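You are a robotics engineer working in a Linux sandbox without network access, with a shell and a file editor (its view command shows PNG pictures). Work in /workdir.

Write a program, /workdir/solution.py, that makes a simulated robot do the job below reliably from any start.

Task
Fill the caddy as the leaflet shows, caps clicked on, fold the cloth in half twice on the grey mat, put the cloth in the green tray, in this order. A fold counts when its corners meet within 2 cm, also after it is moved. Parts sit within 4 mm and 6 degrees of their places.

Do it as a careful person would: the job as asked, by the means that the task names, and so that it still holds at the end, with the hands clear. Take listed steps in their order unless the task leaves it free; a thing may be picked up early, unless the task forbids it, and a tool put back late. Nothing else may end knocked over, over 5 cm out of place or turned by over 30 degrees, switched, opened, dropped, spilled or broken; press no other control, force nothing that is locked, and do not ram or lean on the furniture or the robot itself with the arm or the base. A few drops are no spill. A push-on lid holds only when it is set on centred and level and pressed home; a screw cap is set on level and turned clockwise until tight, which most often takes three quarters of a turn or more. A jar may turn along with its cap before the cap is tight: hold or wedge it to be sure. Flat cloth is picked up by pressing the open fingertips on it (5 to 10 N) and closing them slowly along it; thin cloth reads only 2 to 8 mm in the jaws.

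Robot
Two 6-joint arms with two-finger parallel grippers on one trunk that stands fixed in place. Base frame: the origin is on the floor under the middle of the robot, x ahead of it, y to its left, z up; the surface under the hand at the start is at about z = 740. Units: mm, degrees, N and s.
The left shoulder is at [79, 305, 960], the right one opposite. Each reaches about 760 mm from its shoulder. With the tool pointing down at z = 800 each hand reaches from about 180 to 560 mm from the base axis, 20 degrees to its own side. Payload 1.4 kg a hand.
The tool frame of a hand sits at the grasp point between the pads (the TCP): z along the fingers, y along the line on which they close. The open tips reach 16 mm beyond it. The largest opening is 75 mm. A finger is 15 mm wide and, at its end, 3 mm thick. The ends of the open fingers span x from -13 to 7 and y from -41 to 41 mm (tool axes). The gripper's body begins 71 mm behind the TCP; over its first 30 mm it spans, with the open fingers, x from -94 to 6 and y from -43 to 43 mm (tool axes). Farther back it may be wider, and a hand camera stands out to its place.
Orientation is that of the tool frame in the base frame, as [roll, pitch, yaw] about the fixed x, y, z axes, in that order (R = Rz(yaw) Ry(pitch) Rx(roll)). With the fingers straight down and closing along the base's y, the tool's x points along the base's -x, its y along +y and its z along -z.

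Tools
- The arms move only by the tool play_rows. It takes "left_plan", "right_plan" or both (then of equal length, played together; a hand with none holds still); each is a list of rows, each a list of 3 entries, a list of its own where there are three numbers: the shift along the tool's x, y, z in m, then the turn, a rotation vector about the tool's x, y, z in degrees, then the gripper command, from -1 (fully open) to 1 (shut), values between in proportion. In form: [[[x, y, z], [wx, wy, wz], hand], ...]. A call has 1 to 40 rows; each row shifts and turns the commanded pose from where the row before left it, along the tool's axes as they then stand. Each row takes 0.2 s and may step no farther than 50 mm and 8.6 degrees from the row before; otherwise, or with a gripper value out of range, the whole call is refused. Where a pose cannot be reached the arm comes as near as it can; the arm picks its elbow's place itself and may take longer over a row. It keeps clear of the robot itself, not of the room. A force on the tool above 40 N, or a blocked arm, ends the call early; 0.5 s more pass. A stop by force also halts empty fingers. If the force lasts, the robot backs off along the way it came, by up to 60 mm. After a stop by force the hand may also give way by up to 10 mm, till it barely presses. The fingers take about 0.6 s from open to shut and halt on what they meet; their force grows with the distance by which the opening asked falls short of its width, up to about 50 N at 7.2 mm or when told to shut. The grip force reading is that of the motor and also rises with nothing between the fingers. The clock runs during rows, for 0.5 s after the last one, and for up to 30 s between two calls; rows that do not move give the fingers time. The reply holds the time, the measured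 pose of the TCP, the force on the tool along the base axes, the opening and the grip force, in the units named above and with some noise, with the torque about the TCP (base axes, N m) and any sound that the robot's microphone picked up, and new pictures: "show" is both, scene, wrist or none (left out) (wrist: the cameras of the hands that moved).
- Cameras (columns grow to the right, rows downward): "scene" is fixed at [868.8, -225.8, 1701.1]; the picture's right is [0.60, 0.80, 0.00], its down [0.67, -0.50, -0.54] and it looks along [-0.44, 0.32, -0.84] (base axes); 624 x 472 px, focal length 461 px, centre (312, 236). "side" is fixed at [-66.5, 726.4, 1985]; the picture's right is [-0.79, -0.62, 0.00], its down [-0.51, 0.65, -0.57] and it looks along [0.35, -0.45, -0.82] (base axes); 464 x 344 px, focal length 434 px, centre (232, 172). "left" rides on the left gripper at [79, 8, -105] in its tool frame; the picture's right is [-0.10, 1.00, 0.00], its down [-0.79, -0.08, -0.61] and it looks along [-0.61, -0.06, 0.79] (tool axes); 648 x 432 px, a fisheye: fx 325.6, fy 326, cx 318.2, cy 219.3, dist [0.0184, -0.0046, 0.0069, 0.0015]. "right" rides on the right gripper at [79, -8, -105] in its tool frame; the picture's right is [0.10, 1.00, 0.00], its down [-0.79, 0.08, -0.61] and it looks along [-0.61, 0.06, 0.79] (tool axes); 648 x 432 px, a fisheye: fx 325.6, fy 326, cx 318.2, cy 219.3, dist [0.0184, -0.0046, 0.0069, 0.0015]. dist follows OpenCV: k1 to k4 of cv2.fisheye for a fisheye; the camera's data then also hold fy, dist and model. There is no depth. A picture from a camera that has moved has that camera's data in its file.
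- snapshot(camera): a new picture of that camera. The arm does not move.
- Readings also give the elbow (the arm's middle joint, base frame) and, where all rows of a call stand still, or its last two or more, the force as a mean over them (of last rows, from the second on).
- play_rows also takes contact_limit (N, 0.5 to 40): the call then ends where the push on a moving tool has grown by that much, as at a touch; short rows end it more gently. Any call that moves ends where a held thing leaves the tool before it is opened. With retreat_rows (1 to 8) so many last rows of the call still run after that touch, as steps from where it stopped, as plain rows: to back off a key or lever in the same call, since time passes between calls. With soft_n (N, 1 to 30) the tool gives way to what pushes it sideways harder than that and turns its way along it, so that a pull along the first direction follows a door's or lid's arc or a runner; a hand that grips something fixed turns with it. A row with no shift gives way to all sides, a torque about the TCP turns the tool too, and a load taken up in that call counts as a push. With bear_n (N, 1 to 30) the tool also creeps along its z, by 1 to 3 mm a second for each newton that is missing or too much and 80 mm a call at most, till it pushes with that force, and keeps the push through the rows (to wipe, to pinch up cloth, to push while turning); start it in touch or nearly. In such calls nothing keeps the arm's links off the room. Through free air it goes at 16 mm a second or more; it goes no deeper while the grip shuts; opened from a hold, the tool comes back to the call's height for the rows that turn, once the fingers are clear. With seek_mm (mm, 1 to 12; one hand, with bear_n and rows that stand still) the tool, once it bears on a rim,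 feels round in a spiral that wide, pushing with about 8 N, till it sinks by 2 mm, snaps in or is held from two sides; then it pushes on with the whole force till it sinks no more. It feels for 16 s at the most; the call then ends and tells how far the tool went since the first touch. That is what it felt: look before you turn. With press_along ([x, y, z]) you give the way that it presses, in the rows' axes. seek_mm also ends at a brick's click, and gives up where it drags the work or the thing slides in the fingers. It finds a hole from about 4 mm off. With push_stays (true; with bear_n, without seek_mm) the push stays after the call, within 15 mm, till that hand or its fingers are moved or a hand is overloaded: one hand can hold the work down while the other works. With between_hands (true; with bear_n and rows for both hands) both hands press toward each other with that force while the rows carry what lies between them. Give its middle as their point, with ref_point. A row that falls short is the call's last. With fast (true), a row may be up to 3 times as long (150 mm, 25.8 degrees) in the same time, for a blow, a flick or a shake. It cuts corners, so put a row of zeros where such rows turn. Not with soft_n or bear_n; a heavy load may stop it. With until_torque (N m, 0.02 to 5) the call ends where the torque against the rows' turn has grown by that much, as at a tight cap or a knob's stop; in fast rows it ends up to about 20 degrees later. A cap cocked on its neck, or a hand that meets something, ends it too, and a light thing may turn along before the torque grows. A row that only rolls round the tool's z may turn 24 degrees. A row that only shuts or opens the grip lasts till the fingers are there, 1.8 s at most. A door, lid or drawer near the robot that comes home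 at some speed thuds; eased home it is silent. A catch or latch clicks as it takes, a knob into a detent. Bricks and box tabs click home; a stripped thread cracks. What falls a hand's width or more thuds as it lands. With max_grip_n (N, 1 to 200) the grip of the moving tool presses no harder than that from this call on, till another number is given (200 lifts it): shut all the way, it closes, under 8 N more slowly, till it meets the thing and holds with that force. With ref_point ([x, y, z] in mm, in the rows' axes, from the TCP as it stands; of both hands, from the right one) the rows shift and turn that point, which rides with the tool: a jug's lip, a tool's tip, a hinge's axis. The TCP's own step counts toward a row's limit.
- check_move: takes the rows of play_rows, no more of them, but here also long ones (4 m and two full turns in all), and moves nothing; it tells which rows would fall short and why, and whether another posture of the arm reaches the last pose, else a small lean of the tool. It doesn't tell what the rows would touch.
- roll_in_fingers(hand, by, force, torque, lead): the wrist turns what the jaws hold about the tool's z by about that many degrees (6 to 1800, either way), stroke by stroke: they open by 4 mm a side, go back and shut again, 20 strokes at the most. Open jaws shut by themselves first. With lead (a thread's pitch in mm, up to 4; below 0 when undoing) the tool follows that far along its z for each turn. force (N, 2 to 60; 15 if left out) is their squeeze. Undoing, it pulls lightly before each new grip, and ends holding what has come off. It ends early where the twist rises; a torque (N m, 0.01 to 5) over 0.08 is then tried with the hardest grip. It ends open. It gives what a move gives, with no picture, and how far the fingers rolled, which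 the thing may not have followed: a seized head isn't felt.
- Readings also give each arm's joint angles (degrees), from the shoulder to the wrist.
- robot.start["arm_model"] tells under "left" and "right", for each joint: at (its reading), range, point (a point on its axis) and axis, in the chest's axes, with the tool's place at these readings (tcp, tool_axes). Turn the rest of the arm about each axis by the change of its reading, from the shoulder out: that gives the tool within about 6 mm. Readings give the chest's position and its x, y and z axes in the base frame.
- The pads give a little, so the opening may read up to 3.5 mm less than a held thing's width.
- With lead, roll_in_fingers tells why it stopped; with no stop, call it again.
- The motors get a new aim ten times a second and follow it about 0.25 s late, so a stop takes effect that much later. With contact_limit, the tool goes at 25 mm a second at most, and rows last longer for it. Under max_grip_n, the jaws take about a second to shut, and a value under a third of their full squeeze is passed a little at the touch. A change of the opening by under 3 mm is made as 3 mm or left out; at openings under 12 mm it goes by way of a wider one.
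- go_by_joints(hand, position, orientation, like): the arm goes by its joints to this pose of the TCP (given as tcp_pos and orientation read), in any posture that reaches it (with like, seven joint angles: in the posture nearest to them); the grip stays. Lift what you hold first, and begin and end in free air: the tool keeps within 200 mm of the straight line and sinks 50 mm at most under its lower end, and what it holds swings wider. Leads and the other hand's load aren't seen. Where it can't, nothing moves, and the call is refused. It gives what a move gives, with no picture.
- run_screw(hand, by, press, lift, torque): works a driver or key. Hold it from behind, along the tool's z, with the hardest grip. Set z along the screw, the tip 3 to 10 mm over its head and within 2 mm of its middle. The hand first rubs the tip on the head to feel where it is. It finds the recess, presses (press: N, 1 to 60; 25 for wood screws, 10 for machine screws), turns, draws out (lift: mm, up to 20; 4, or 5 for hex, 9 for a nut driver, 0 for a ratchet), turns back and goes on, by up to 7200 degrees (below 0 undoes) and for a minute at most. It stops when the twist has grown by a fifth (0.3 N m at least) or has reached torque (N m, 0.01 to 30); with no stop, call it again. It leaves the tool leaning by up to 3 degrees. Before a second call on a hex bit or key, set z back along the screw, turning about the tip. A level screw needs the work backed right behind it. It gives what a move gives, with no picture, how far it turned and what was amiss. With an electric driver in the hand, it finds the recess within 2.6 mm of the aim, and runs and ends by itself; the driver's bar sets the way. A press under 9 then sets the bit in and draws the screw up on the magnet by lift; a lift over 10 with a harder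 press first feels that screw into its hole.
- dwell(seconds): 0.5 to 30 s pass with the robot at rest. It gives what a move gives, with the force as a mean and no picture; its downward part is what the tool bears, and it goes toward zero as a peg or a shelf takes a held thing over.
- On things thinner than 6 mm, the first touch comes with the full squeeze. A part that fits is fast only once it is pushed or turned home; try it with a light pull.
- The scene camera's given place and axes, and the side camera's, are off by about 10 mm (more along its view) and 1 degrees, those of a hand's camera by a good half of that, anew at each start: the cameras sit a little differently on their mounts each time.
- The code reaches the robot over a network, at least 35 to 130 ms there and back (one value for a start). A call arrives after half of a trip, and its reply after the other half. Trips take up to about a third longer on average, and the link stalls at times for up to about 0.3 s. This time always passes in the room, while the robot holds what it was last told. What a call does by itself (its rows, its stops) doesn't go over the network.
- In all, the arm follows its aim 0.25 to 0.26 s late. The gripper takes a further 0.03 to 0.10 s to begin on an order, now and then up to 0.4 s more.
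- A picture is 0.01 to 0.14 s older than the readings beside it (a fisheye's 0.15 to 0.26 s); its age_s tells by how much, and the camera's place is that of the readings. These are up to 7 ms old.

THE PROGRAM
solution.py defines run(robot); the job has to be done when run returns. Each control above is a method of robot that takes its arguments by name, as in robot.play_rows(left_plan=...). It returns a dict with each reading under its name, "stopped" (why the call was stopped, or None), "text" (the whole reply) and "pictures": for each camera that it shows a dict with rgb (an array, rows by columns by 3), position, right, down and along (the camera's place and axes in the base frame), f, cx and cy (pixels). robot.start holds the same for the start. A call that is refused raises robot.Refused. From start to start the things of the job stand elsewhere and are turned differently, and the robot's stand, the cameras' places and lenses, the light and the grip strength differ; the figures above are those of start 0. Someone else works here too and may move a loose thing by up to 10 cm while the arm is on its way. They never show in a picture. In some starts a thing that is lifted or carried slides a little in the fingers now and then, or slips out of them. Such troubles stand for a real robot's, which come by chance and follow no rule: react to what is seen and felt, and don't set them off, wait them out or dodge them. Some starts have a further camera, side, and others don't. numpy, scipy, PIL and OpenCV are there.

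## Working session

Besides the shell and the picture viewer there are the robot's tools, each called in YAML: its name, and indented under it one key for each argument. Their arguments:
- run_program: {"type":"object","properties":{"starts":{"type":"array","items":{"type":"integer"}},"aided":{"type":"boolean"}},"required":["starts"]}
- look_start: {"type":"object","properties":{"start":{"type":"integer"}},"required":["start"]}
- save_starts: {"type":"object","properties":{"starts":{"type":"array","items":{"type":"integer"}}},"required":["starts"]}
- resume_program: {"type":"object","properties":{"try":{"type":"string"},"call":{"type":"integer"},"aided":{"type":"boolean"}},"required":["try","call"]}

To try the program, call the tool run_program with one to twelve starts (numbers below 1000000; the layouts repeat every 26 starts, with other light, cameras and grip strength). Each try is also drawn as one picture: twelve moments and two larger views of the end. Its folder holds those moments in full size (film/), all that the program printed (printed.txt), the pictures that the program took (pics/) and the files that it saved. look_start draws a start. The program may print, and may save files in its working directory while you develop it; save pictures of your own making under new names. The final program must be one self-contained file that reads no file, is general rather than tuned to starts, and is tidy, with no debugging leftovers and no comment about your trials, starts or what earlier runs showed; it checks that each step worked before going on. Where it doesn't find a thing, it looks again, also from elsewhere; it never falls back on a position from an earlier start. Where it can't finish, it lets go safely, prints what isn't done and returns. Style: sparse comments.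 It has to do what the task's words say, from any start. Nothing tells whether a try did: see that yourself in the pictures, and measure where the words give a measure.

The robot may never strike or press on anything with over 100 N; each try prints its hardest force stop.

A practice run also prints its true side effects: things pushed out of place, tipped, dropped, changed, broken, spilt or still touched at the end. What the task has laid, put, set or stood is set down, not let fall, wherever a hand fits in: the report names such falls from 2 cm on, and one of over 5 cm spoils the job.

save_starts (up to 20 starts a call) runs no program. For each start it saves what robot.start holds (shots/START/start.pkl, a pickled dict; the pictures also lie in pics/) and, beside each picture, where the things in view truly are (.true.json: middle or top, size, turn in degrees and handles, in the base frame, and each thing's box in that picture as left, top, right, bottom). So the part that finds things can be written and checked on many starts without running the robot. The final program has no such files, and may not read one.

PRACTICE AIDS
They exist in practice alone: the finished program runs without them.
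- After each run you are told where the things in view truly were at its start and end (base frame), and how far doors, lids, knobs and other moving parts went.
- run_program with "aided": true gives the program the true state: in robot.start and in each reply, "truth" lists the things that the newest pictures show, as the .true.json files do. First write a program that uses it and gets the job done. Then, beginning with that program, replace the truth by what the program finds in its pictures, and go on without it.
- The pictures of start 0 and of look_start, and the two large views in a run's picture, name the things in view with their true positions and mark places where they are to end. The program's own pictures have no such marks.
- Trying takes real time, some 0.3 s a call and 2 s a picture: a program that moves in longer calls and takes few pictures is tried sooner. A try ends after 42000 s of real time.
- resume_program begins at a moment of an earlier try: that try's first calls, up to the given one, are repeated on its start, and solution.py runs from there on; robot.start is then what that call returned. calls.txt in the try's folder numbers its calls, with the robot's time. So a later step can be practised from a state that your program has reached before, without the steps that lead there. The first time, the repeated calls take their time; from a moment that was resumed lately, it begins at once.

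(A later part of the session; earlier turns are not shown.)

```bash
cd /workdir && cat src/g_motion.py src/h_survey.py
```

```text
PARK = {'left': np.array([10., -28., 98., 85., 0., 0.]), 'right': np.array([-25., -28., 98., 85., 0., 0.])}
EFFORT = np.array([1.5, 1.5, 1., .7, .7, .4])
ROBOT = [box(-100, 170, -430, 430, 785, 860), rod(860, 1800, 50)] + [rod(-100, 40, 62).at(Pose(p)) for p in SHOULDER.values()]


def jaw(width):
    return float(np.clip(1 - 2 * width / OPEN, -1, 1))


def resample(values, times):
    return np.stack([np.interp(times, np.arange(len(values)), column) for column in np.transpose(values)], -1)


class Motion:
    """Moves the arms among the obstacles."""

    def __init__(self, robot):
        self.robot = robot
        self.left, self.right = self.arms = [Arm(side, robot.start) for side in ('left', 'right')]
        self.fixtures, self.things = [], []
        self.chance = np.random.default_rng(1)

    def other(self, arm):
        return self.right if arm is self.left else self.left

    def scenery(self, skip=()):
        return [solid for thing in self.things if thing not in skip and all(thing is not arm.held for arm in self.arms)
                for solid in thing.solids()]

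    def obstacles(self, arm, skip=()):
        return self.fixtures + [solid.at(arm.base) for solid in ROBOT] + self.scenery(skip)

    def play(self, orders, grips=None, **options):
        """Sends each arm its motor orders, cut into rows that the robot accepts."""
        sizes = [np.maximum(norm(shift) / 42, norm(swing) / 7.5) for shift, swing in (arm.steps(o) for arm, o in orders.items())]
        times = np.concatenate([k + np.arange(1, n + 1) / n for k, n in enumerate(np.max(sizes, 0).astype(int) + 1)])
        rows = {arm: resample(np.c_[np.r_[[arm.order], o], np.r_[arm.grip, [arm.grip] * len(o) if grips is None else grips]], times)
                for arm, o in orders.items()}
        for part in np.array_split(np.arange(len(times)), (len(times) + 39) // 40):
            plans = {arm.side + '_plan': arm.rows(r[part, :6], r[part, 6]) for arm, r in rows.items()}
            reply = self.robot.play_rows(**plans, **options)
            for arm, r in rows.items():
                arm.order, arm.grip = r[part[-1], :6], r[part[-1], 6]
                arm.read(reply)
            if reply['stopped'] or 'fell short' in reply['text'] or 'out of reach' in reply['text']:
                for arm in rows:
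                    arm.order = arm.q.copy()
                raise Halted(reply['stopped'] or 'a pose was out of reach')
        return reply

    def follow(self, paths, free=True):
        """Takes the arms along paths of joint angles; in free air, what they miss corrects the next orders."""
        self.play({arm: arm.orders(path) for arm, path in paths.items()})
        for arm, path in paths.items():
            if free:
                arm.order = arm.order + .4 * np.clip(arm.q - path[-1], -1.5, 1.5)

    def glide(self, arm, goal, step=20., free=True):
        path = arm.line(goal, step)
        if slack(path).min() < -1:
            raise Stuck('a straight move is out of reach')
        self.follow({arm: path}, free)

    def nudge(self, arm, shift, point=(0., 0., 0.), rows=1, free=True):
        """Shifts a point of the tool a little, by the three strong joints, which move more finely than the wrist."""
        change = np.linalg.solve(arm.levers(point)[:, :3], shift)
        moved = np.r_[np.abs(change) > .025, [False] * 3]
        path = arm.q + np.outer(np.arange(1, rows + 1) / rows, np.r_[change, 0, 0, 0] * moved)
        self.play({arm: np.where(moved, arm.orders(path), arm.order)})
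        if free:
            arm.order = arm.order + .5 * moved * np.clip(arm.q - path[-1], -1, 1)

    def settle(self, arm, target, point=(0., 0., 0.), within=.7, tries=4):
        for _ in range(tries):
            miss = target - (arm.tool() * Pose(point)).p
            if norm(miss * [1, 1, .5]) < within:
                break
            self.nudge(arm, miss, point, int(norm(miss) / 10) + 1)

    def grip(self, arms, width, rows=3, **options):
        return self.play({arm: [arm.order] * rows for arm in arms}, [jaw(width)] * rows, **options)

    def bearing_on(self, arm, force, point):
        """Motor orders with which a point of the tool pushes with a force on what it touches."""
        give = np.degrees(force @ arm.levers(point)) / STIFFNESS
        arm.lead = np.sign(give)
        return arm.q + give + STICTION * np.tanh(give / .3)

    def look(self, arm):
        reply = self.play({arm: [arm.order]}, show='wrist')
        return View(arm, reply['pictures'][arm.side]['rgb'])

    def route(self, arm, goal, margin=25.):
        """Joint angles to pass on a free way to the goal."""
        solids, load = self.obstacles(arm) + self.other(arm).solids(), arm.load()
        ends = np.array([arm.q, goal])
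        tools = arm.tool(ends)
        near = gap(solids, arm.balls(ends, arm.opening, load), margin)

        def clear(q):
            way = norm(arm.tool(q).p[:, None] - tools.p)
            need = np.minimum((near + .2 * way).min(1), margin) - 2
            return (gap(solids, arm.balls(q, arm.opening, load), margin) >= need) & (slack(q) >= min(0, slack(ends).min()))

        nodes = [ends - [0, lift, 0, 0, 0, 0] for lift in (5, 10, 17, 25, 35)]
        nodes += [arm.joints(tools.shifted(way * d)) for d in (30, 70, 130) for way in (UP, -tools.R[..., 2], UP - tools.R[..., 2])]
        nodes += [np.c_[ends[:, 0], [PARK[arm.side][1:]] * 2]]
        nodes += [ends - [0, 12, 0, 0, 0, 0] + self.chance.normal(0, 12, (2, 6)) / EFFORT for _ in range(20)]
        nodes = np.concatenate(nodes)
        nodes = nodes[slack(nodes) > 0]
        nodes = np.r_[ends, nodes[clear(nodes)]]
        cost, passed = norm((nodes[:, None] - nodes) * EFFORT) + 4, set()
        while True:
            length, before = sparse.csgraph.dijkstra(cost, False, 1, True)
            if np.isinf(length[0]):
                raise Stuck('there is no free way for the arm')
            way = [0]
            while way[-1] != 1:
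                way.append(before[way[-1]])
            for a, b in zip(way, way[1:]):
                if (a, b) not in passed and not clear(np.linspace(nodes[a], nodes[b], int(cost[a, b] / 1.5) + 2)).all():
                    cost[a, b] = cost[b, a] = 0
                    break
                passed.add((a, b))
            else:
                return nodes[way[1:]]

    def travel(self, arm, goal):
        if np.abs(goal - arm.q).max() > 1:
            self.follow({arm: arm.sweep(self.route(arm, goal))})

    def park(self, arm):
        self.travel(arm, PARK[arm.side])
def spot_cloth(picture):
    """Rough place of the cloth in a picture of a fixed camera."""
    red, green, blue = np.moveaxis(picture['rgb'].astype(float), -1, 0)
    count, _, stats, centres = cv2.connectedComponentsWithStats(np.uint8((blue > 1.5 * red) & (blue > 1.1 * green) & (blue > 50)))
    if count < 2 or stats[1:, 4].max() < (picture['f'] / 15) ** 2:
        return None
    u, v = (centres[1 + stats[1:, 4].argmax()] - [picture['cx'], picture['cy']]) / picture['f']
    ray = np.array(picture['along']) + u * np.array(picture['right']) + v * np.array(picture['down'])
    return picture['position'] + ray * (MAT - picture['position'][2]) / ray[2]


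class Survey(Motion):
    """Calibrates the arms and keeps track of what is on the table."""

    def outlooks(self, arm, centre, count, scatter=140.):
        """Joint angles, unlike one another, at which the hand's camera looks down on a part of the table."""
        draw = lambda low, high: self.chance.uniform(low, high, 8000)
        tools = Pose(np.c_[draw(260, 620), centre[1] + draw(-260, 260), draw(925, 1060)], aim(draw(-70, 70), draw(-20, 45), draw(-25, 25)))
        q, eye, ray = arm.joints(tools), (tools * arm.mount).p, tools.R @ unit([-.45, 0, .9])
        miss = norm((eye + ray * ((TABLE - eye[:, 2:]) / ray[:, 2:]) - centre)[:, :2])
        good = np.nonzero((slack(q) > 6) & (ray[:, 2] < -.4) & (q[:, 1] > -25))[0]
        good = good[np.argsort(miss[good])][:600]
        good = good[gap(self.obstacles(arm) + self.other(arm).solids(), arm.balls(q[good], OPEN, arm.load())) > 25]
        q = q[good[:max(np.sum(miss[good] < scatter), 3 * count)]]
        picked = [0]
        while len(picked) < min(count, len(q)):
            picked.append(int(norm((q[:, None] - q[picked]) * [1.5, 1, 1, 1, 1.5, .7]).min(1).argmax()))
        return list(q[picked]) if len(q) else []

    def tour(self, arm, centre, count, scatter=140.):
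        self.park(self.other(arm))
        stops, views = self.outlooks(arm, centre, count, scatter), []
        while stops:
            self.travel(arm, stops.pop(int(np.argmin([norm(q - arm.q) for q in stops]))))
            views.append(self.look(arm))
        return views

    def calibrate(self):
        self.fixtures = [box(170, 2000, -2000, 2000, 0, 875)]
        self.park(self.right)
        self.park(self.left)
        cameras = [name for name in ('scene', 'side') if name in self.robot.start['pictures']]
        spots = (spot_cloth(self.robot.snapshot(camera=name)['pictures'][name]) for name in cameras * 2)
        middle = next((spot for spot in spots if spot is not None), None)
        if middle is None:
            raise Stuck('the cloth was not found')
        self.fixtures += [box(765, 2000, -2000, 2000, 0, 2000), box(-2000, 2000, middle[1] + 640, 2000, 0, 2000)]
        self.mat, self.views, self.landmarks = None, {}, []
        for arm, side in ((self.left, 230), (self.right, -120)):
            for attempt in range(3):
                self.views[arm] = self.tour(arm, middle + [40, side, 0], 18 + 4 * attempt, 160)
                calibration = Calibration(arm, self.views[arm])
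                try:
                    self.mat = calibration.solve(self.mat)
                    break
                except Stuck:
                    calibration.undo()
            else:
                raise Stuck(f'the {arm.side} camera could not be calibrated')
            self.landmarks += list(calibration.landmarks())

    def on_mat(self, x, y, z=0.):
        return self.mat.carry(np.array([[x, y, z]], float))[0]

    def locate(self, thing, views):
        """Searches the views for a thing; tells whether it was found."""
        x, y, _ = self.mat.p
        grid = Map(x - 300, x + 400, y - 560, y + 60, 4) if thing.shape is TRAY else Map(x - 290, x + 310, y - 150, y + 590, 2)
        best = None, .55
        for guess in guesses(thing, views, grid):
            near = sorted((view for view in views if view.sees(guess.p[None])[0]), key=lambda view: norm(view.pose.p - guess.p))
            best = max(best, fit(thing.shape, guess, near[:6], [10, 10, 3, 1, 1, 10]), key=lambda found: found[1])
        thing.pose, thing.score = best
        return thing.pose is not None

    def furnish(self):
        self.mat = self.mat * flat(0, 0, 0, -90 * round(bearing(self.mat.R[:, 0]) / 90))
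        self.caddy, self.tray = Thing('caddy', CADDY), Thing('tray', TRAY, 'green')
        self.bottle, self.eraser = Thing('bottle', BOTTLE, 'orange'), Thing('eraser', ERASER, 'yellow')
        self.markers = [Thing(ink + ' marker', MARKER, ink) for ink in INKS]
        self.caps = [Thing(ink + ' cap', CAP, ink) for ink in INKS]
        self.things = [self.caddy, self.tray, self.bottle, self.eraser] + self.markers + self.caps
        points = np.array(self.landmarks)
        points = points[(points[:, 2] > TABLE + 20) & (self.mat.inv().carry(points)[:, 0] > MAT_HALF)]
        self.fixtures = [box(-2000, 2000, -2000, 2000, 0, TABLE), box(-2000, 2000, 760, 2000, -800, 1300).at(self.mat)] + boards(points, self.chance)
        for thing in self.things:
            self.locate(thing, self.views[self.right if thing is self.tray else self.left])
        for marker in self.markers:
            if marker.pose:
                level = flat(*marker.pose.p[:2], TABLE, bearing(marker.pose.R[:, 2]))
                self.fixtures += [box(start, end, -24, 24, 0, 10).at(level) for start, end in RACK_BARS]
```

```bash
cd /workdir && cat src/i_plan.py src/j_hands.py
```

```text
PAD = np.array([.75, 0, 9])
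SPINS = Pose(np.zeros(3), rot(2, np.arange(0, 360, 10)))
HALF_TURNS = Pose(np.zeros(3), rot(2, np.array([0, 180])))
CORNERS = np.array([[-5.5, 0, 16, 0], [7, 0, 16, 0], [-62, 0, -38, 0], [-88, 0, -49, 0], [79, 0, -105, 18]])


def stack(poses):
    return Pose([pose.p for pose in poses], [pose.R for pose in poses])


class Holds:
    """Poses of a thing in the tool's frame, with the width between the jaws and how poor each hold is."""

    def __init__(self, pose, width, cost):
        self.pose, self.width, self.cost = pose, np.array(width, float), np.array(cost, float)

    def __getitem__(self, index):
        return Holds(self.pose[index], self.width[index], self.cost[index])

    def across(self):
        return np.abs(self.pose.R[..., 1, 2]) < .5


def holds_on(shape, stations, ends=()):
    """Holds across a thing at stations (x, y, z, width, cost), and by its two ends."""
    rows = [(*station, depth, 0, swing) for station in stations for depth in (7, 10, 13) for swing in range(0, 360, 6)]
    rows += [(*station, depth, 90, swing) for station in ends for depth in (9, 13) for swing in (0, 3, 7)]
    rows = np.array(rows, float)
    width, cost, depth, roll, swing = rows[:, 3:].T
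    R = rot(1, swing) @ rot(0, roll)
    pose = Pose(PAD + np.outer(depth - PAD[2], UP) - (R @ rows[:, :3, None])[..., 0], R)
    body = hand_balls('left', OPEN)
    free = gap(shape.solids, carry_balls(pose.inv(), body[body[:, 3] > 0])) > 8
    return Holds(pose, width, cost + np.interp(depth, [7, 10, 13], [0, 1, 5]))[free]


HOLDS = {MARKER: holds_on(MARKER, [(0, 0, 46, 18, 1), (0, 0, 60, 18, 0), (0, 0, 96, 17.3, 2), (0, 0, 105, 14, 4)]),
         CAP: holds_on(CAP, [(0, 0, 11, 20, 2), (0, 0, 20, 20, 0), (0, 0, 29, 20, .5)], [(0, 0, 20, 39.5, 1)]),
         BOTTLE: holds_on(BOTTLE, [(0, 0, 48, 36.5, 0), (0, 0, 66, 36.5, 0), (0, 0, 95, 22, 5)]),
         ERASER: holds_on(ERASER, [(x, 0, 22, 44.5, abs(x) / 20) for x in (-45, -30, -15, 0, 15, 30, 45)]),
         CADDY: holds_on(CADDY, [(x, 30, 36, 40, abs(x) / 20) for x in (-44, 0, 44)])}
RESTS = {MARKER: [lying(-64, 0, 9, 0)], CAP: [lying(-20, 0, 10, 0), Pose()], BOTTLE: [Pose()], ERASER: [Pose()]}
SKEWS = {CAP: [(yaw, 0) for yaw in (-15, 15, -28, 28)], MARKER: [(-12, 0), (12, 0)], BOTTLE: [], CADDY: [(0, -10), (0, 10), (0, -18), (0, 18)],
         ERASER: [(yaw, lean) for yaw in (0, -15, 15) for lean in (0, -10, 10, -18, 18)][1:]}


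class Seat:
    """Where a thing belongs: poses relative to a base, how poor each is, and how deep the thing is sunk."""

    def __init__(self, base, places, depth, costs=0.):
        self.base, self.places, self.depth, self.costs = base, stack(places), depth, costs

    def frame(self):
        return self.base.pose if self.base else Pose()

    def poses(self):
        return self.frame() * self.places


class Stance:
    """Where a hand takes or leaves a thing, and the way by which the empty hand comes or goes."""

    def __init__(self, arm, holds, opening, tool, way):
        self.arm, self.hold, self.width, self.opening, self.tool, self.way = arm, holds.pose, float(holds.width), opening, tool, way


class Options:
    """The costs of an arm having a thing at each of some poses, for each of some holds.

    A skew (yaw, lean) sets the jaws at a slant; they straighten the thing as they close."""

    def __init__(self, arm, shape, poses, holds, solids, spare, lift, skew=(0, 0)):
        self.arm, self.holds, self.spare = arm, holds, spare + .5 * np.hypot(*skew)
        twins = {ERASER: HALF_TURNS, CADDY: HALF_TURNS[:1]}.get(shape, SPINS)
        pads = (poses[:, None] * twins[None] * (holds.pose.inv() * Pose(PAD))[:, None, None])[...]
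        slant = rot(2, skew[0]) @ turn(skew[1] * poses.R[:, :, 0])
        self.tools = Pose(pads.p - .2 * abs(skew[1]) * UP, slant[:, None] @ pads.R) * Pose(-PAD)
        low = carry_balls(self.tools, CORNERS)
        index = np.nonzero((self.tools.R[..., 2, 2] < .1) & ((low[..., 2] - low[..., 3]).min(-1) > TABLE - 2))
        cost, tools = np.full(self.tools.R.shape[:3], np.inf), self.tools[index]
        balls = carry_balls(poses, shape.balls)
        above = (balls[..., 2] + balls[..., 3]).max(-1)[index[1]] - tools.p[:, 2]
        ways = np.where(above[:, None] < 25, (above[:, None] + 42) * UP, (50 + 35 * tools.R[:, 2:, 2] ** 2) * -tools.R[..., 2])
        reach = np.min([slack(arm.joints(tools.shifted(shift))) for shift in (0, lift * UP, ways)], 0)
        clear = np.where(reach > 1.5, 14., -1)
        for shift in (0 * ways, ways / 2, 0 * ways + lift * UP, ways, ways / 4, 0 * ways + lift / 2 * UP):
            for width in np.unique(holds.width):
                left = np.nonzero((clear > 1.5) & (holds.width[index[0]] == width))[0]
                balls = arm.balls(np.nan_to_num(arm.joints(tools[left].shifted(shift[left]))), width + self.spare)
                balls[..., 3] += 4 * (balls[..., 3] > 0)
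                clear[left] = np.minimum(clear[left], gap(solids, balls, 14.))
        if any(skew):
            clear[gap(solids[2:], carry_balls(tools * holds.pose[index[0]], shape.balls), 1.) < -2] = -1
        cost[index] = np.where(clear > 1.5, 30 / np.maximum(clear, 1) + 15 / (np.clip(reach, 0, 25) + 1), np.inf)
        self.ways = np.zeros(cost.shape + (3,))
        self.ways[index] = ways
        self.cost, self.spin = cost.min(2) + .5 * np.hypot(*skew), cost.argmin(2)

    def stance(self, hold, pose):
        index = hold, pose, self.spin[hold, pose]
        return Stance(self.arm, self.holds[hold], self.holds.width[hold] + self.spare, self.tools[index], self.ways[index])


class Planner(Survey):
    """Chooses how to take hold of things and where to put them down."""

    def surroundings(self, arm, skip):
        """What a hand must keep off at close quarters; the fingertips may graze the table."""
        return [box(-2000, 2000, -2000, 2000, 0, TABLE - 4), box(-MAT_HALF, MAT_HALF, -MAT_HALF, MAT_HALF, -50, -4).at(self.mat)
                ] + self.obstacles(arm, skip)[1:]

    def options(self, arm, thing, poses, holds, spare=13, lift=35, skew=(0, 0)):
        return Options(arm, thing.shape, poses, holds, self.surroundings(arm, [thing]), spare, lift, skew)

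    def takes(self, thing):
        """Ways to take a thing where it is; slanted ones only where square ones are poor."""
        holds, poses = HOLDS[thing.shape], stack([thing.pose])
        found = [self.options(arm, thing, poses, holds) for arm in self.arms]
        if min((options.cost[:, 0] + holds.cost).min() for options in found) > 15:
            found += [self.options(arm, thing, poses, holds, skew=skew) for arm in self.arms for skew in SKEWS[thing.shape]]
        return [options for options in found if np.isfinite(options.cost).any()]

    def leaves(self, arm, thing, seat, holds):
        options = self.options(arm, thing, seat.poses(), holds, 5, max(seat.depth + 10, 30))
        options.cost = np.where(holds.across()[:, None] | (seat.base is None), options.cost + seat.costs, np.inf)
        return options

    def clearings(self, thing, seat):
        """Places on the bare table to put a thing down, with the cost of bringing it to its seat from there."""
        draw = lambda low, high: self.chance.uniform(low, high, 1500)
        rests = stack(RESTS[thing.shape])[self.chance.integers(len(RESTS[thing.shape]), size=1500)]
        poses = self.mat * Pose(np.c_[draw(-190, 120), draw(MAT_HALF + 25, 490), draw(-2, -2)], rot(2, draw(0, 360))) * rests
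        balls = carry_balls(poses, thing.shape.balls)
        edge = carry_balls(self.mat.inv() * poses, thing.shape.balls)
        room = gap(self.fixtures[1:] + self.scenery([thing]), balls, 40.)
        room[((edge[..., 1] - edge[..., 3]).min(1) < MAT_HALF + 8) | (edge[..., 0].min(1) < -200)] = 0
        best = np.argsort(-room, kind='stable')[:36]
        poses, onward, holds = poses[best], np.full(36, np.inf), HOLDS[thing.shape]
        for arm in self.arms:
            cost = self.leaves(arm, thing, seat, holds).cost.min(1) + holds.cost + 6 * (arm is self.right)
            few = self.some(cost)
            onward = np.r_[[onward], self.options(arm, thing, poses, holds[few]).cost + cost[few, None]].min(0)
        return Seat(None, [poses[k] for k in range(36)], 0, np.where(room[best] > 10, onward, np.inf))

    def some(self, cost, count=50):
        return np.argsort(cost + self.chance.uniform(0, 5, len(cost)))[:min(np.isfinite(cost).sum(), count)]

    def choose(self, thing, takes, seat):
        """The cost and stance of the best take from which the thing can go straight to the seat."""
        best, holds = (np.inf, None), HOLDS[thing.shape]
        for arm in self.arms:
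            mine = [options for options in takes if options.arm is arm]
            if mine:
                first = np.array([options.cost[:, 0] for options in mine]) + holds.cost + 6 * (arm is self.right)
                few = self.some(first.min(0), 50 if len(seat.places.p) > 30 else 400)
                cost = first.min(0)[few] + self.leaves(arm, thing, seat, holds[few]).cost.min(1)
                if cost.min() < best[0]:
                    hold = few[cost.argmin()]
                    best = cost.min(), mine[first[:, hold].argmin()].stance(hold, 0)
        return best

    def plan(self, thing, seat):
        """How to take a thing, and where to bring it: to its seat, or to where it can be taken better."""
        takes = self.takes(thing)
        cost, stance = self.choose(thing, takes, seat)
        if cost > 32 and takes and thing.shape in RESTS:
            clearing = self.clearings(thing, seat)
            detour = self.choose(thing, takes, clearing)
            if detour[0] < cost:
                (cost, stance), seat = detour, clearing
        self.plan_cost = cost  # dev
        if stance is None:
            raise Stuck(f'no hand can bring the {thing.name} to its place')
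        return stance, seat

    def seat(self, thing):
        if thing.shape is MARKER:
            return Seat(self.caddy, [Pose(HOLES[thing.colour] - HOLE_DEPTH * UP)], HOLE_DEPTH)
        if thing.shape is CAP:
            return Seat(self.markers[INKS.index(thing.colour)], [Pose(CAP_SEAT * UP)], MARKER_LENGTH - CAP_SEAT)
        if thing.shape is BOTTLE:
            return Seat(self.caddy, [Pose(RING)], DECK - FLOOR)
        leans, heights = np.array([(lean, height) for lean in (0, 6, 11, 16, 22) for height in (0, 4, 8)]).T
        return Seat(self.caddy, [Pose(POCKET + (height + 22 * np.sin(np.radians(lean))) * UP, rot(0, lean))
                                 for lean, height in zip(leans, heights)], DECK - FLOOR, leans / 6 + heights / 4)
SIGHT = unit([-.3, 0, .95])
SQUEEZE = {MARKER: 30, CAP: 30, BOTTLE: 20, ERASER: 25, CADDY: 40}
TIPPED = 12.
ON_TABLE, IN_HAND, IN_CADDY = [6, 6, 1, .4, .4, 6], [3, .7, 3, 1, 6, 1], [1.5, 1.5, 1.5, 1.5, 1.5, 1]


class Hands(Planner):
    """Finds, takes and puts down rigid things."""

    def gaze(self, spot, distance=220., skip=(), along_=None, arms=None, near=None):
        """A picture of a spot: from above, or at a slant along a given direction."""
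        draw = lambda low, high: self.chance.uniform(low, high, 4000)
        for arm in arms or self.arms:
            R = aim(draw(-130, 130), draw(-40, 65), draw(-40, 40))
            rays, far = R @ SIGHT, draw(.85, 1.7)
            eyes = spot - (distance * far)[:, None] * rays
            q = arm.joints(Pose(eyes - R @ arm.mount.p, R))
            angle = 5 * (1 + rays[:, 2]) if along_ is None else 8 * np.abs(np.abs(rays @ along_) - .75)
            cost = (norm((q - arm.q) * EFFORT) / 70 if near is None else norm((q - near) * EFFORT) / 15) + 2 * far + angle
            good = np.nonzero((slack(q) > 5) & (rays[:, 2] < -.45) & (q[:, 1] > -30))[0]
            good = good[np.argsort(cost[good])][:250]
            if len(good):
                self.park(self.other(arm))
                good = good[gap(self.obstacles(arm) + self.other(arm).solids(), arm.balls(q[good], OPEN, arm.load())) > 22]
                sights = spot - rays[good, None] * np.arange(25., 300, 5)[:, None]
                cost[good] += 4 * (gap(self.scenery(skip), np.dstack([sights, np.zeros(sights.shape[:2])])) < 15)
            if len(good):
                self.travel(arm, q[good[cost[good].argmin()]])
                if not arm.held:
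                    arm.grip = -1.
                return self.look(arm)
        raise Stuck('no camera can be brought to look there')

    def shift(self, thing, pose):
        """Moves a thing, with all that sits in it."""
        for other in self.things:
            if other.base is thing:
                self.shift(other, pose * thing.pose.inv() * other.pose)
        thing.pose = pose

    def blockers(self, thing, view):
        held = view.arm.held
        return self.scenery([thing]) + ([solid.at(view.tool * view.arm.hold) for solid in held.shape.solids] if held else [])

    def refit(self, thing, view, reaches=(14, 8, 4, 2), least=.5):
        """Corrects the pose of a thing from a picture; tells whether it was seen there."""
        spread = IN_CADDY if thing.base else ON_TABLE
        pose, score = fit(thing.shape, thing.pose, [view], spread, reaches, self.blockers(thing, view), about=thing.middle())
        self.note('refit', thing, pose, score)  # dev
        if score > least:
            self.shift(thing, pose)
        return score > least

    def find(self, thing):
        """Looks at a thing where it was last seen; failing that, ever wider around."""
        if thing.pose:
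            view = self.gaze(thing.middle(), 200., [thing], thing.pose.R[:, 2] if thing.shape is CAP else None)
            if self.refit(thing, view, least=.6):
                return view
            if self.locate(thing, self.tour(view.arm, thing.middle(), 4, 90)) and self.refit(thing, view := self.gaze(thing.middle(), 200., [thing])):
                return view
        for arm, y in ((self.left, 330), (self.left, 100), (self.right, -100)):
            if self.locate(thing, self.tour(arm, self.on_mat(0, y), 8, 200)) and self.refit(thing, view := self.gaze(thing.middle(), 200., [thing])):
                return view
        raise Stuck(f'the {thing.name} was not found')

    def face_cap(self, cap, view):
        """Turns a cap's pose so that it starts at the open end, which looks dark."""
        eye = cap.pose.inv().carry(view.pose.p[None])[0]
        end = CAP_LENGTH * (eye[2] > CAP_LENGTH / 2)
        level = lambda points: sample(view.colour, view.pixels(cap.pose.carry(np.array(points, float)))).max(1)
        centre, ring = level(circle(0, 0, end, 2.5, 8)).mean(), np.median(level(circle(0, 0, end, 9.2)))
        side = level([[*(10 * unit(eye[:2])), z] for z in (12, 20, 28)]).mean()
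        log('   cap end %.2f ring %.2f side %.2f' % (centre, ring, side)); self.crop(view, cap.middle(), 'end')  # dev
        if (centre < .35 * side) == (end > 0):
            cap.pose = cap.pose * Pose(CAP_LENGTH * UP, rot(1, 180))

    def relax(self, arm):
        self.play({arm: np.linspace(arm.order, arm.q, 4)[1:]})
        arm.lead[:] = 0

    def take(self, thing, stance):
        arm, planned = stance.arm, thing.pose
        self.park(self.other(arm))
        arm.grip = jaw(stance.opening)
        self.travel(arm, arm.joints(stance.tool.shifted(stance.way)))
        view = self.look(arm)
        self.crop(view, thing.middle(), 'pre')  # dev
        if not self.refit(thing, view) or norm((thing.pose * planned.inv() * stance.tool).p - stance.tool.p) > 8:
            raise Stuck(f'the {thing.name} has moved')
        tool, way = thing.pose * planned.inv() * stance.tool, unit(stance.way)
        tool = Pose(tool.p, rot(2, bearing((tool.R @ stance.tool.R.T)[:, 0])) @ stance.tool.R)
        self.glide(arm, tool.shifted(22 * way))
        self.settle(arm, (tool * Pose(PAD)).p + 22 * way, PAD, 1.5)
        self.glide(arm, tool, 8)
        self.settle(arm, (tool * Pose(PAD)).p, PAD, 1., 2)
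        self.grip([arm], 0, 1, max_grip_n=SQUEEZE[thing.shape])
        arm.held, arm.hold, thing.base = thing, stance.hold, None
        log('   gripped', arm.opening, 'of', stance.width, 'miss', (tool.inv() * arm.tool()).p)  # dev
        if not -5 < arm.opening - stance.width < 5:
            self.let_go(arm, stance.way, stance.opening)
            raise Stuck(f'the {thing.name} was missed')
        self.glide(arm, arm.tool().shifted(35 * UP), 10)

    def check_hold(self, arm, view):
        """Measures how the thing lies in the fingers, where it may have slid or turned."""
        thing = arm.held
        if arm.opening < 9:
            raise Slipped(thing.name)
        measure = lambda hold: fit(thing.shape, hold, [view], IN_HAND, (12, 6, 3, 2), held=True, about=PAD)
        hold, score = measure(arm.hold)
        if score < .7:
            tries = [Pose(PAD, rot(1, swing)) * arm.hold.shifted(-PAD + slide * arm.hold.R[:, 0 if thing.shape is ERASER else 2])
                     for swing in (0, -12, 12, -25, 25) for slide in (0, -7, 7, -14, 14)]
            hold, score = max(map(measure, tries), key=lambda found: found[1])
        log('   hold %.2f' % score, (hold * arm.hold.inv() * Pose(PAD)).p - PAD, turn_of(hold.R @ arm.hold.R.T), arm.opening)  # dev
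        if score > .4:
            arm.hold = hold

    def let_go(self, arm, way, opening):
        thing = arm.held
        self.grip([arm], opening, 3)
        thing.pose, arm.held = arm.tool() * arm.hold, None
        self.glide(arm, arm.tool().shifted(way), 12)

    def align(self, arm, base, target, within):
        """Brings the held thing to a pose that is given relative to a base, watching both."""
        for _ in range(5):
            view = self.look(arm)
            self.crop(view, (base.pose * target).p, 'put')  # dev
            self.check_hold(arm, view)
            if view.sees((base.pose * target).carry(np.array([[0, 0, -12.]])))[0] and not self.refit(base, view, (8, 4, 2), .35):
                raise Stuck(f'the {base.name} has moved')
            now, goal = arm.tool() * arm.hold, base.pose * target
            miss, skew = goal.p - now.p, norm(turn_of(now.R.T @ goal.R))
            log('   miss', miss, 'skew %.1f' % skew)  # dev
            if norm(miss[:2]) < 2 * within and abs(miss[2]) < 4 and skew < 2:
                return self.settle(arm, goal.p, arm.hold.p, within)
            if skew > 1.5 or norm(miss) > 15:
                self.glide(arm, goal.shifted(2 * UP) * arm.hold.inv(), 10)
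            self.settle(arm, goal.p, arm.hold.p, within)

    def slant(self, arm, entry):
        """The side to which a marker can best be tipped over its hole, so that one edge of its tail dips in."""
        sides = rot(2, np.arange(0, 360, 30))[..., 0]
        tools = Pose(entry.p, turn(TIPPED * np.cross(UP, sides)) @ entry.R) * arm.hold.inv()
        q = np.array([arm.joints(tools.shifted(shift)) for shift in (12 * UP - 4 * sides, 3 * sides - 10 * UP)])
        room = gap(self.surroundings(arm, []), arm.balls(np.nan_to_num(q), arm.opening), 12.).min(0)
        return sides[np.argmax(np.minimum(room, 2 * slack(q).min(0)) - 12 * tools.R[:, 2, 2])]

    def put(self, arm, seat):
        """Brings the held thing to a seat and lets go of it there."""
        thing, base = arm.held, seat.base
        for attempt in range(5):
            options = self.leaves(arm, thing, seat, Holds(stack([arm.hold]), [arm.opening + 1], [0]))
            if np.isinf(options.cost.min()):
                raise Stuck(f'the {thing.name} cannot be put down as it is held')
            stance = options.stance(0, options.cost.argmin())
            log('   put', self.desc(stance), 'cost %.0f' % options.cost.min())  # dev
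            place, raised = seat.frame().inv() * stance.tool * arm.hold, (seat.depth + 6) * UP
            side = self.slant(arm, (base.pose * place).shifted(seat.depth * UP)) if base and thing.shape is MARKER else 0 * UP
            entry = seat.frame().inv() * Pose((seat.frame() * place).p + raised - 3.5 * side, turn(TIPPED * np.cross(UP, side)) @ (seat.frame() * place).R)
            hover = lambda: arm.joints((seat.frame() * entry).shifted((4 if base else 20) * UP) * arm.hold.inv())
            if base and attempt == 0:
                view = self.gaze((base.pose * entry).p, 170., [base], arms=[arm], near=hover())
                self.crop(view, base.middle(), 'base')  # dev
                self.check_hold(arm, view)
                if not self.refit(base, view):
                    raise Stuck(f'the {base.name} has moved')
            self.travel(arm, hover())
            if base:
                self.align(arm, base, entry, .8)
            goal = seat.frame() * place
            above = lambda: (arm.tool() * arm.hold).p[2] - goal.p[2]
            if side.any():
                for shift in (-8 * UP, 7 * side - 3 * UP, -5 * UP):
                    self.push(arm, shift, arm.hold.p)
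                    log('   dip', side, (arm.tool() * arm.hold).p - goal.p)  # dev
            elif base:
                self.nudge(arm, -14 * UP, arm.hold.p, 4, False)
            log('   entered', (arm.tool() * arm.hold).p - goal.p)  # dev
            if not base or above() < seat.depth - 3.5 or above() < 3:
                break
            self.crop(self.look(arm), goal.p, 'blocked')  # dev
            self.relax(arm)
            self.nudge(arm, 12 * UP, arm.hold.p, 2)
        else:
            raise Stuck(f'the {thing.name} does not go in')
        if side.any():
            self.glide(arm, Pose((arm.tool() * arm.hold).p - 1.5 * side - 4 * UP, goal.R) * arm.hold.inv(), 5, False)
            log('   straight', (arm.tool() * arm.hold).p - goal.p)  # dev
        if above() > 1.5:
            self.glide(arm, Pose((arm.tool() * arm.hold).p - (above() + 1) * UP if base else goal.p, goal.R) * arm.hold.inv(), 5, False)
        log('   seated', (arm.tool() * arm.hold).p - goal.p)  # dev
        self.crop(self.look(arm), goal.p, 'seated')  # dev
        if base and thing.shape is CAP:
            self.press(arm, goal)
        self.relax(arm)
        self.let_go(arm, stance.way, stance.opening + 1)
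        thing.pose, thing.base = (base.pose * seat.places[0] if base else goal), base

    def push(self, arm, shift, point, rows=3):
        """Adds a shift to what the strong joints are told, whatever holds the tool back."""
        change = np.r_[np.linalg.solve(arm.levers(point)[:, :3], shift), 0, 0, 0]
        lead = np.where(np.abs(change) > .025, np.sign(change), arm.lead)
        start, arm.lead = arm.order + STICTION * (lead - arm.lead), lead
        self.play({arm: start + np.outer(np.arange(1, rows + 1) / rows, change)})
```

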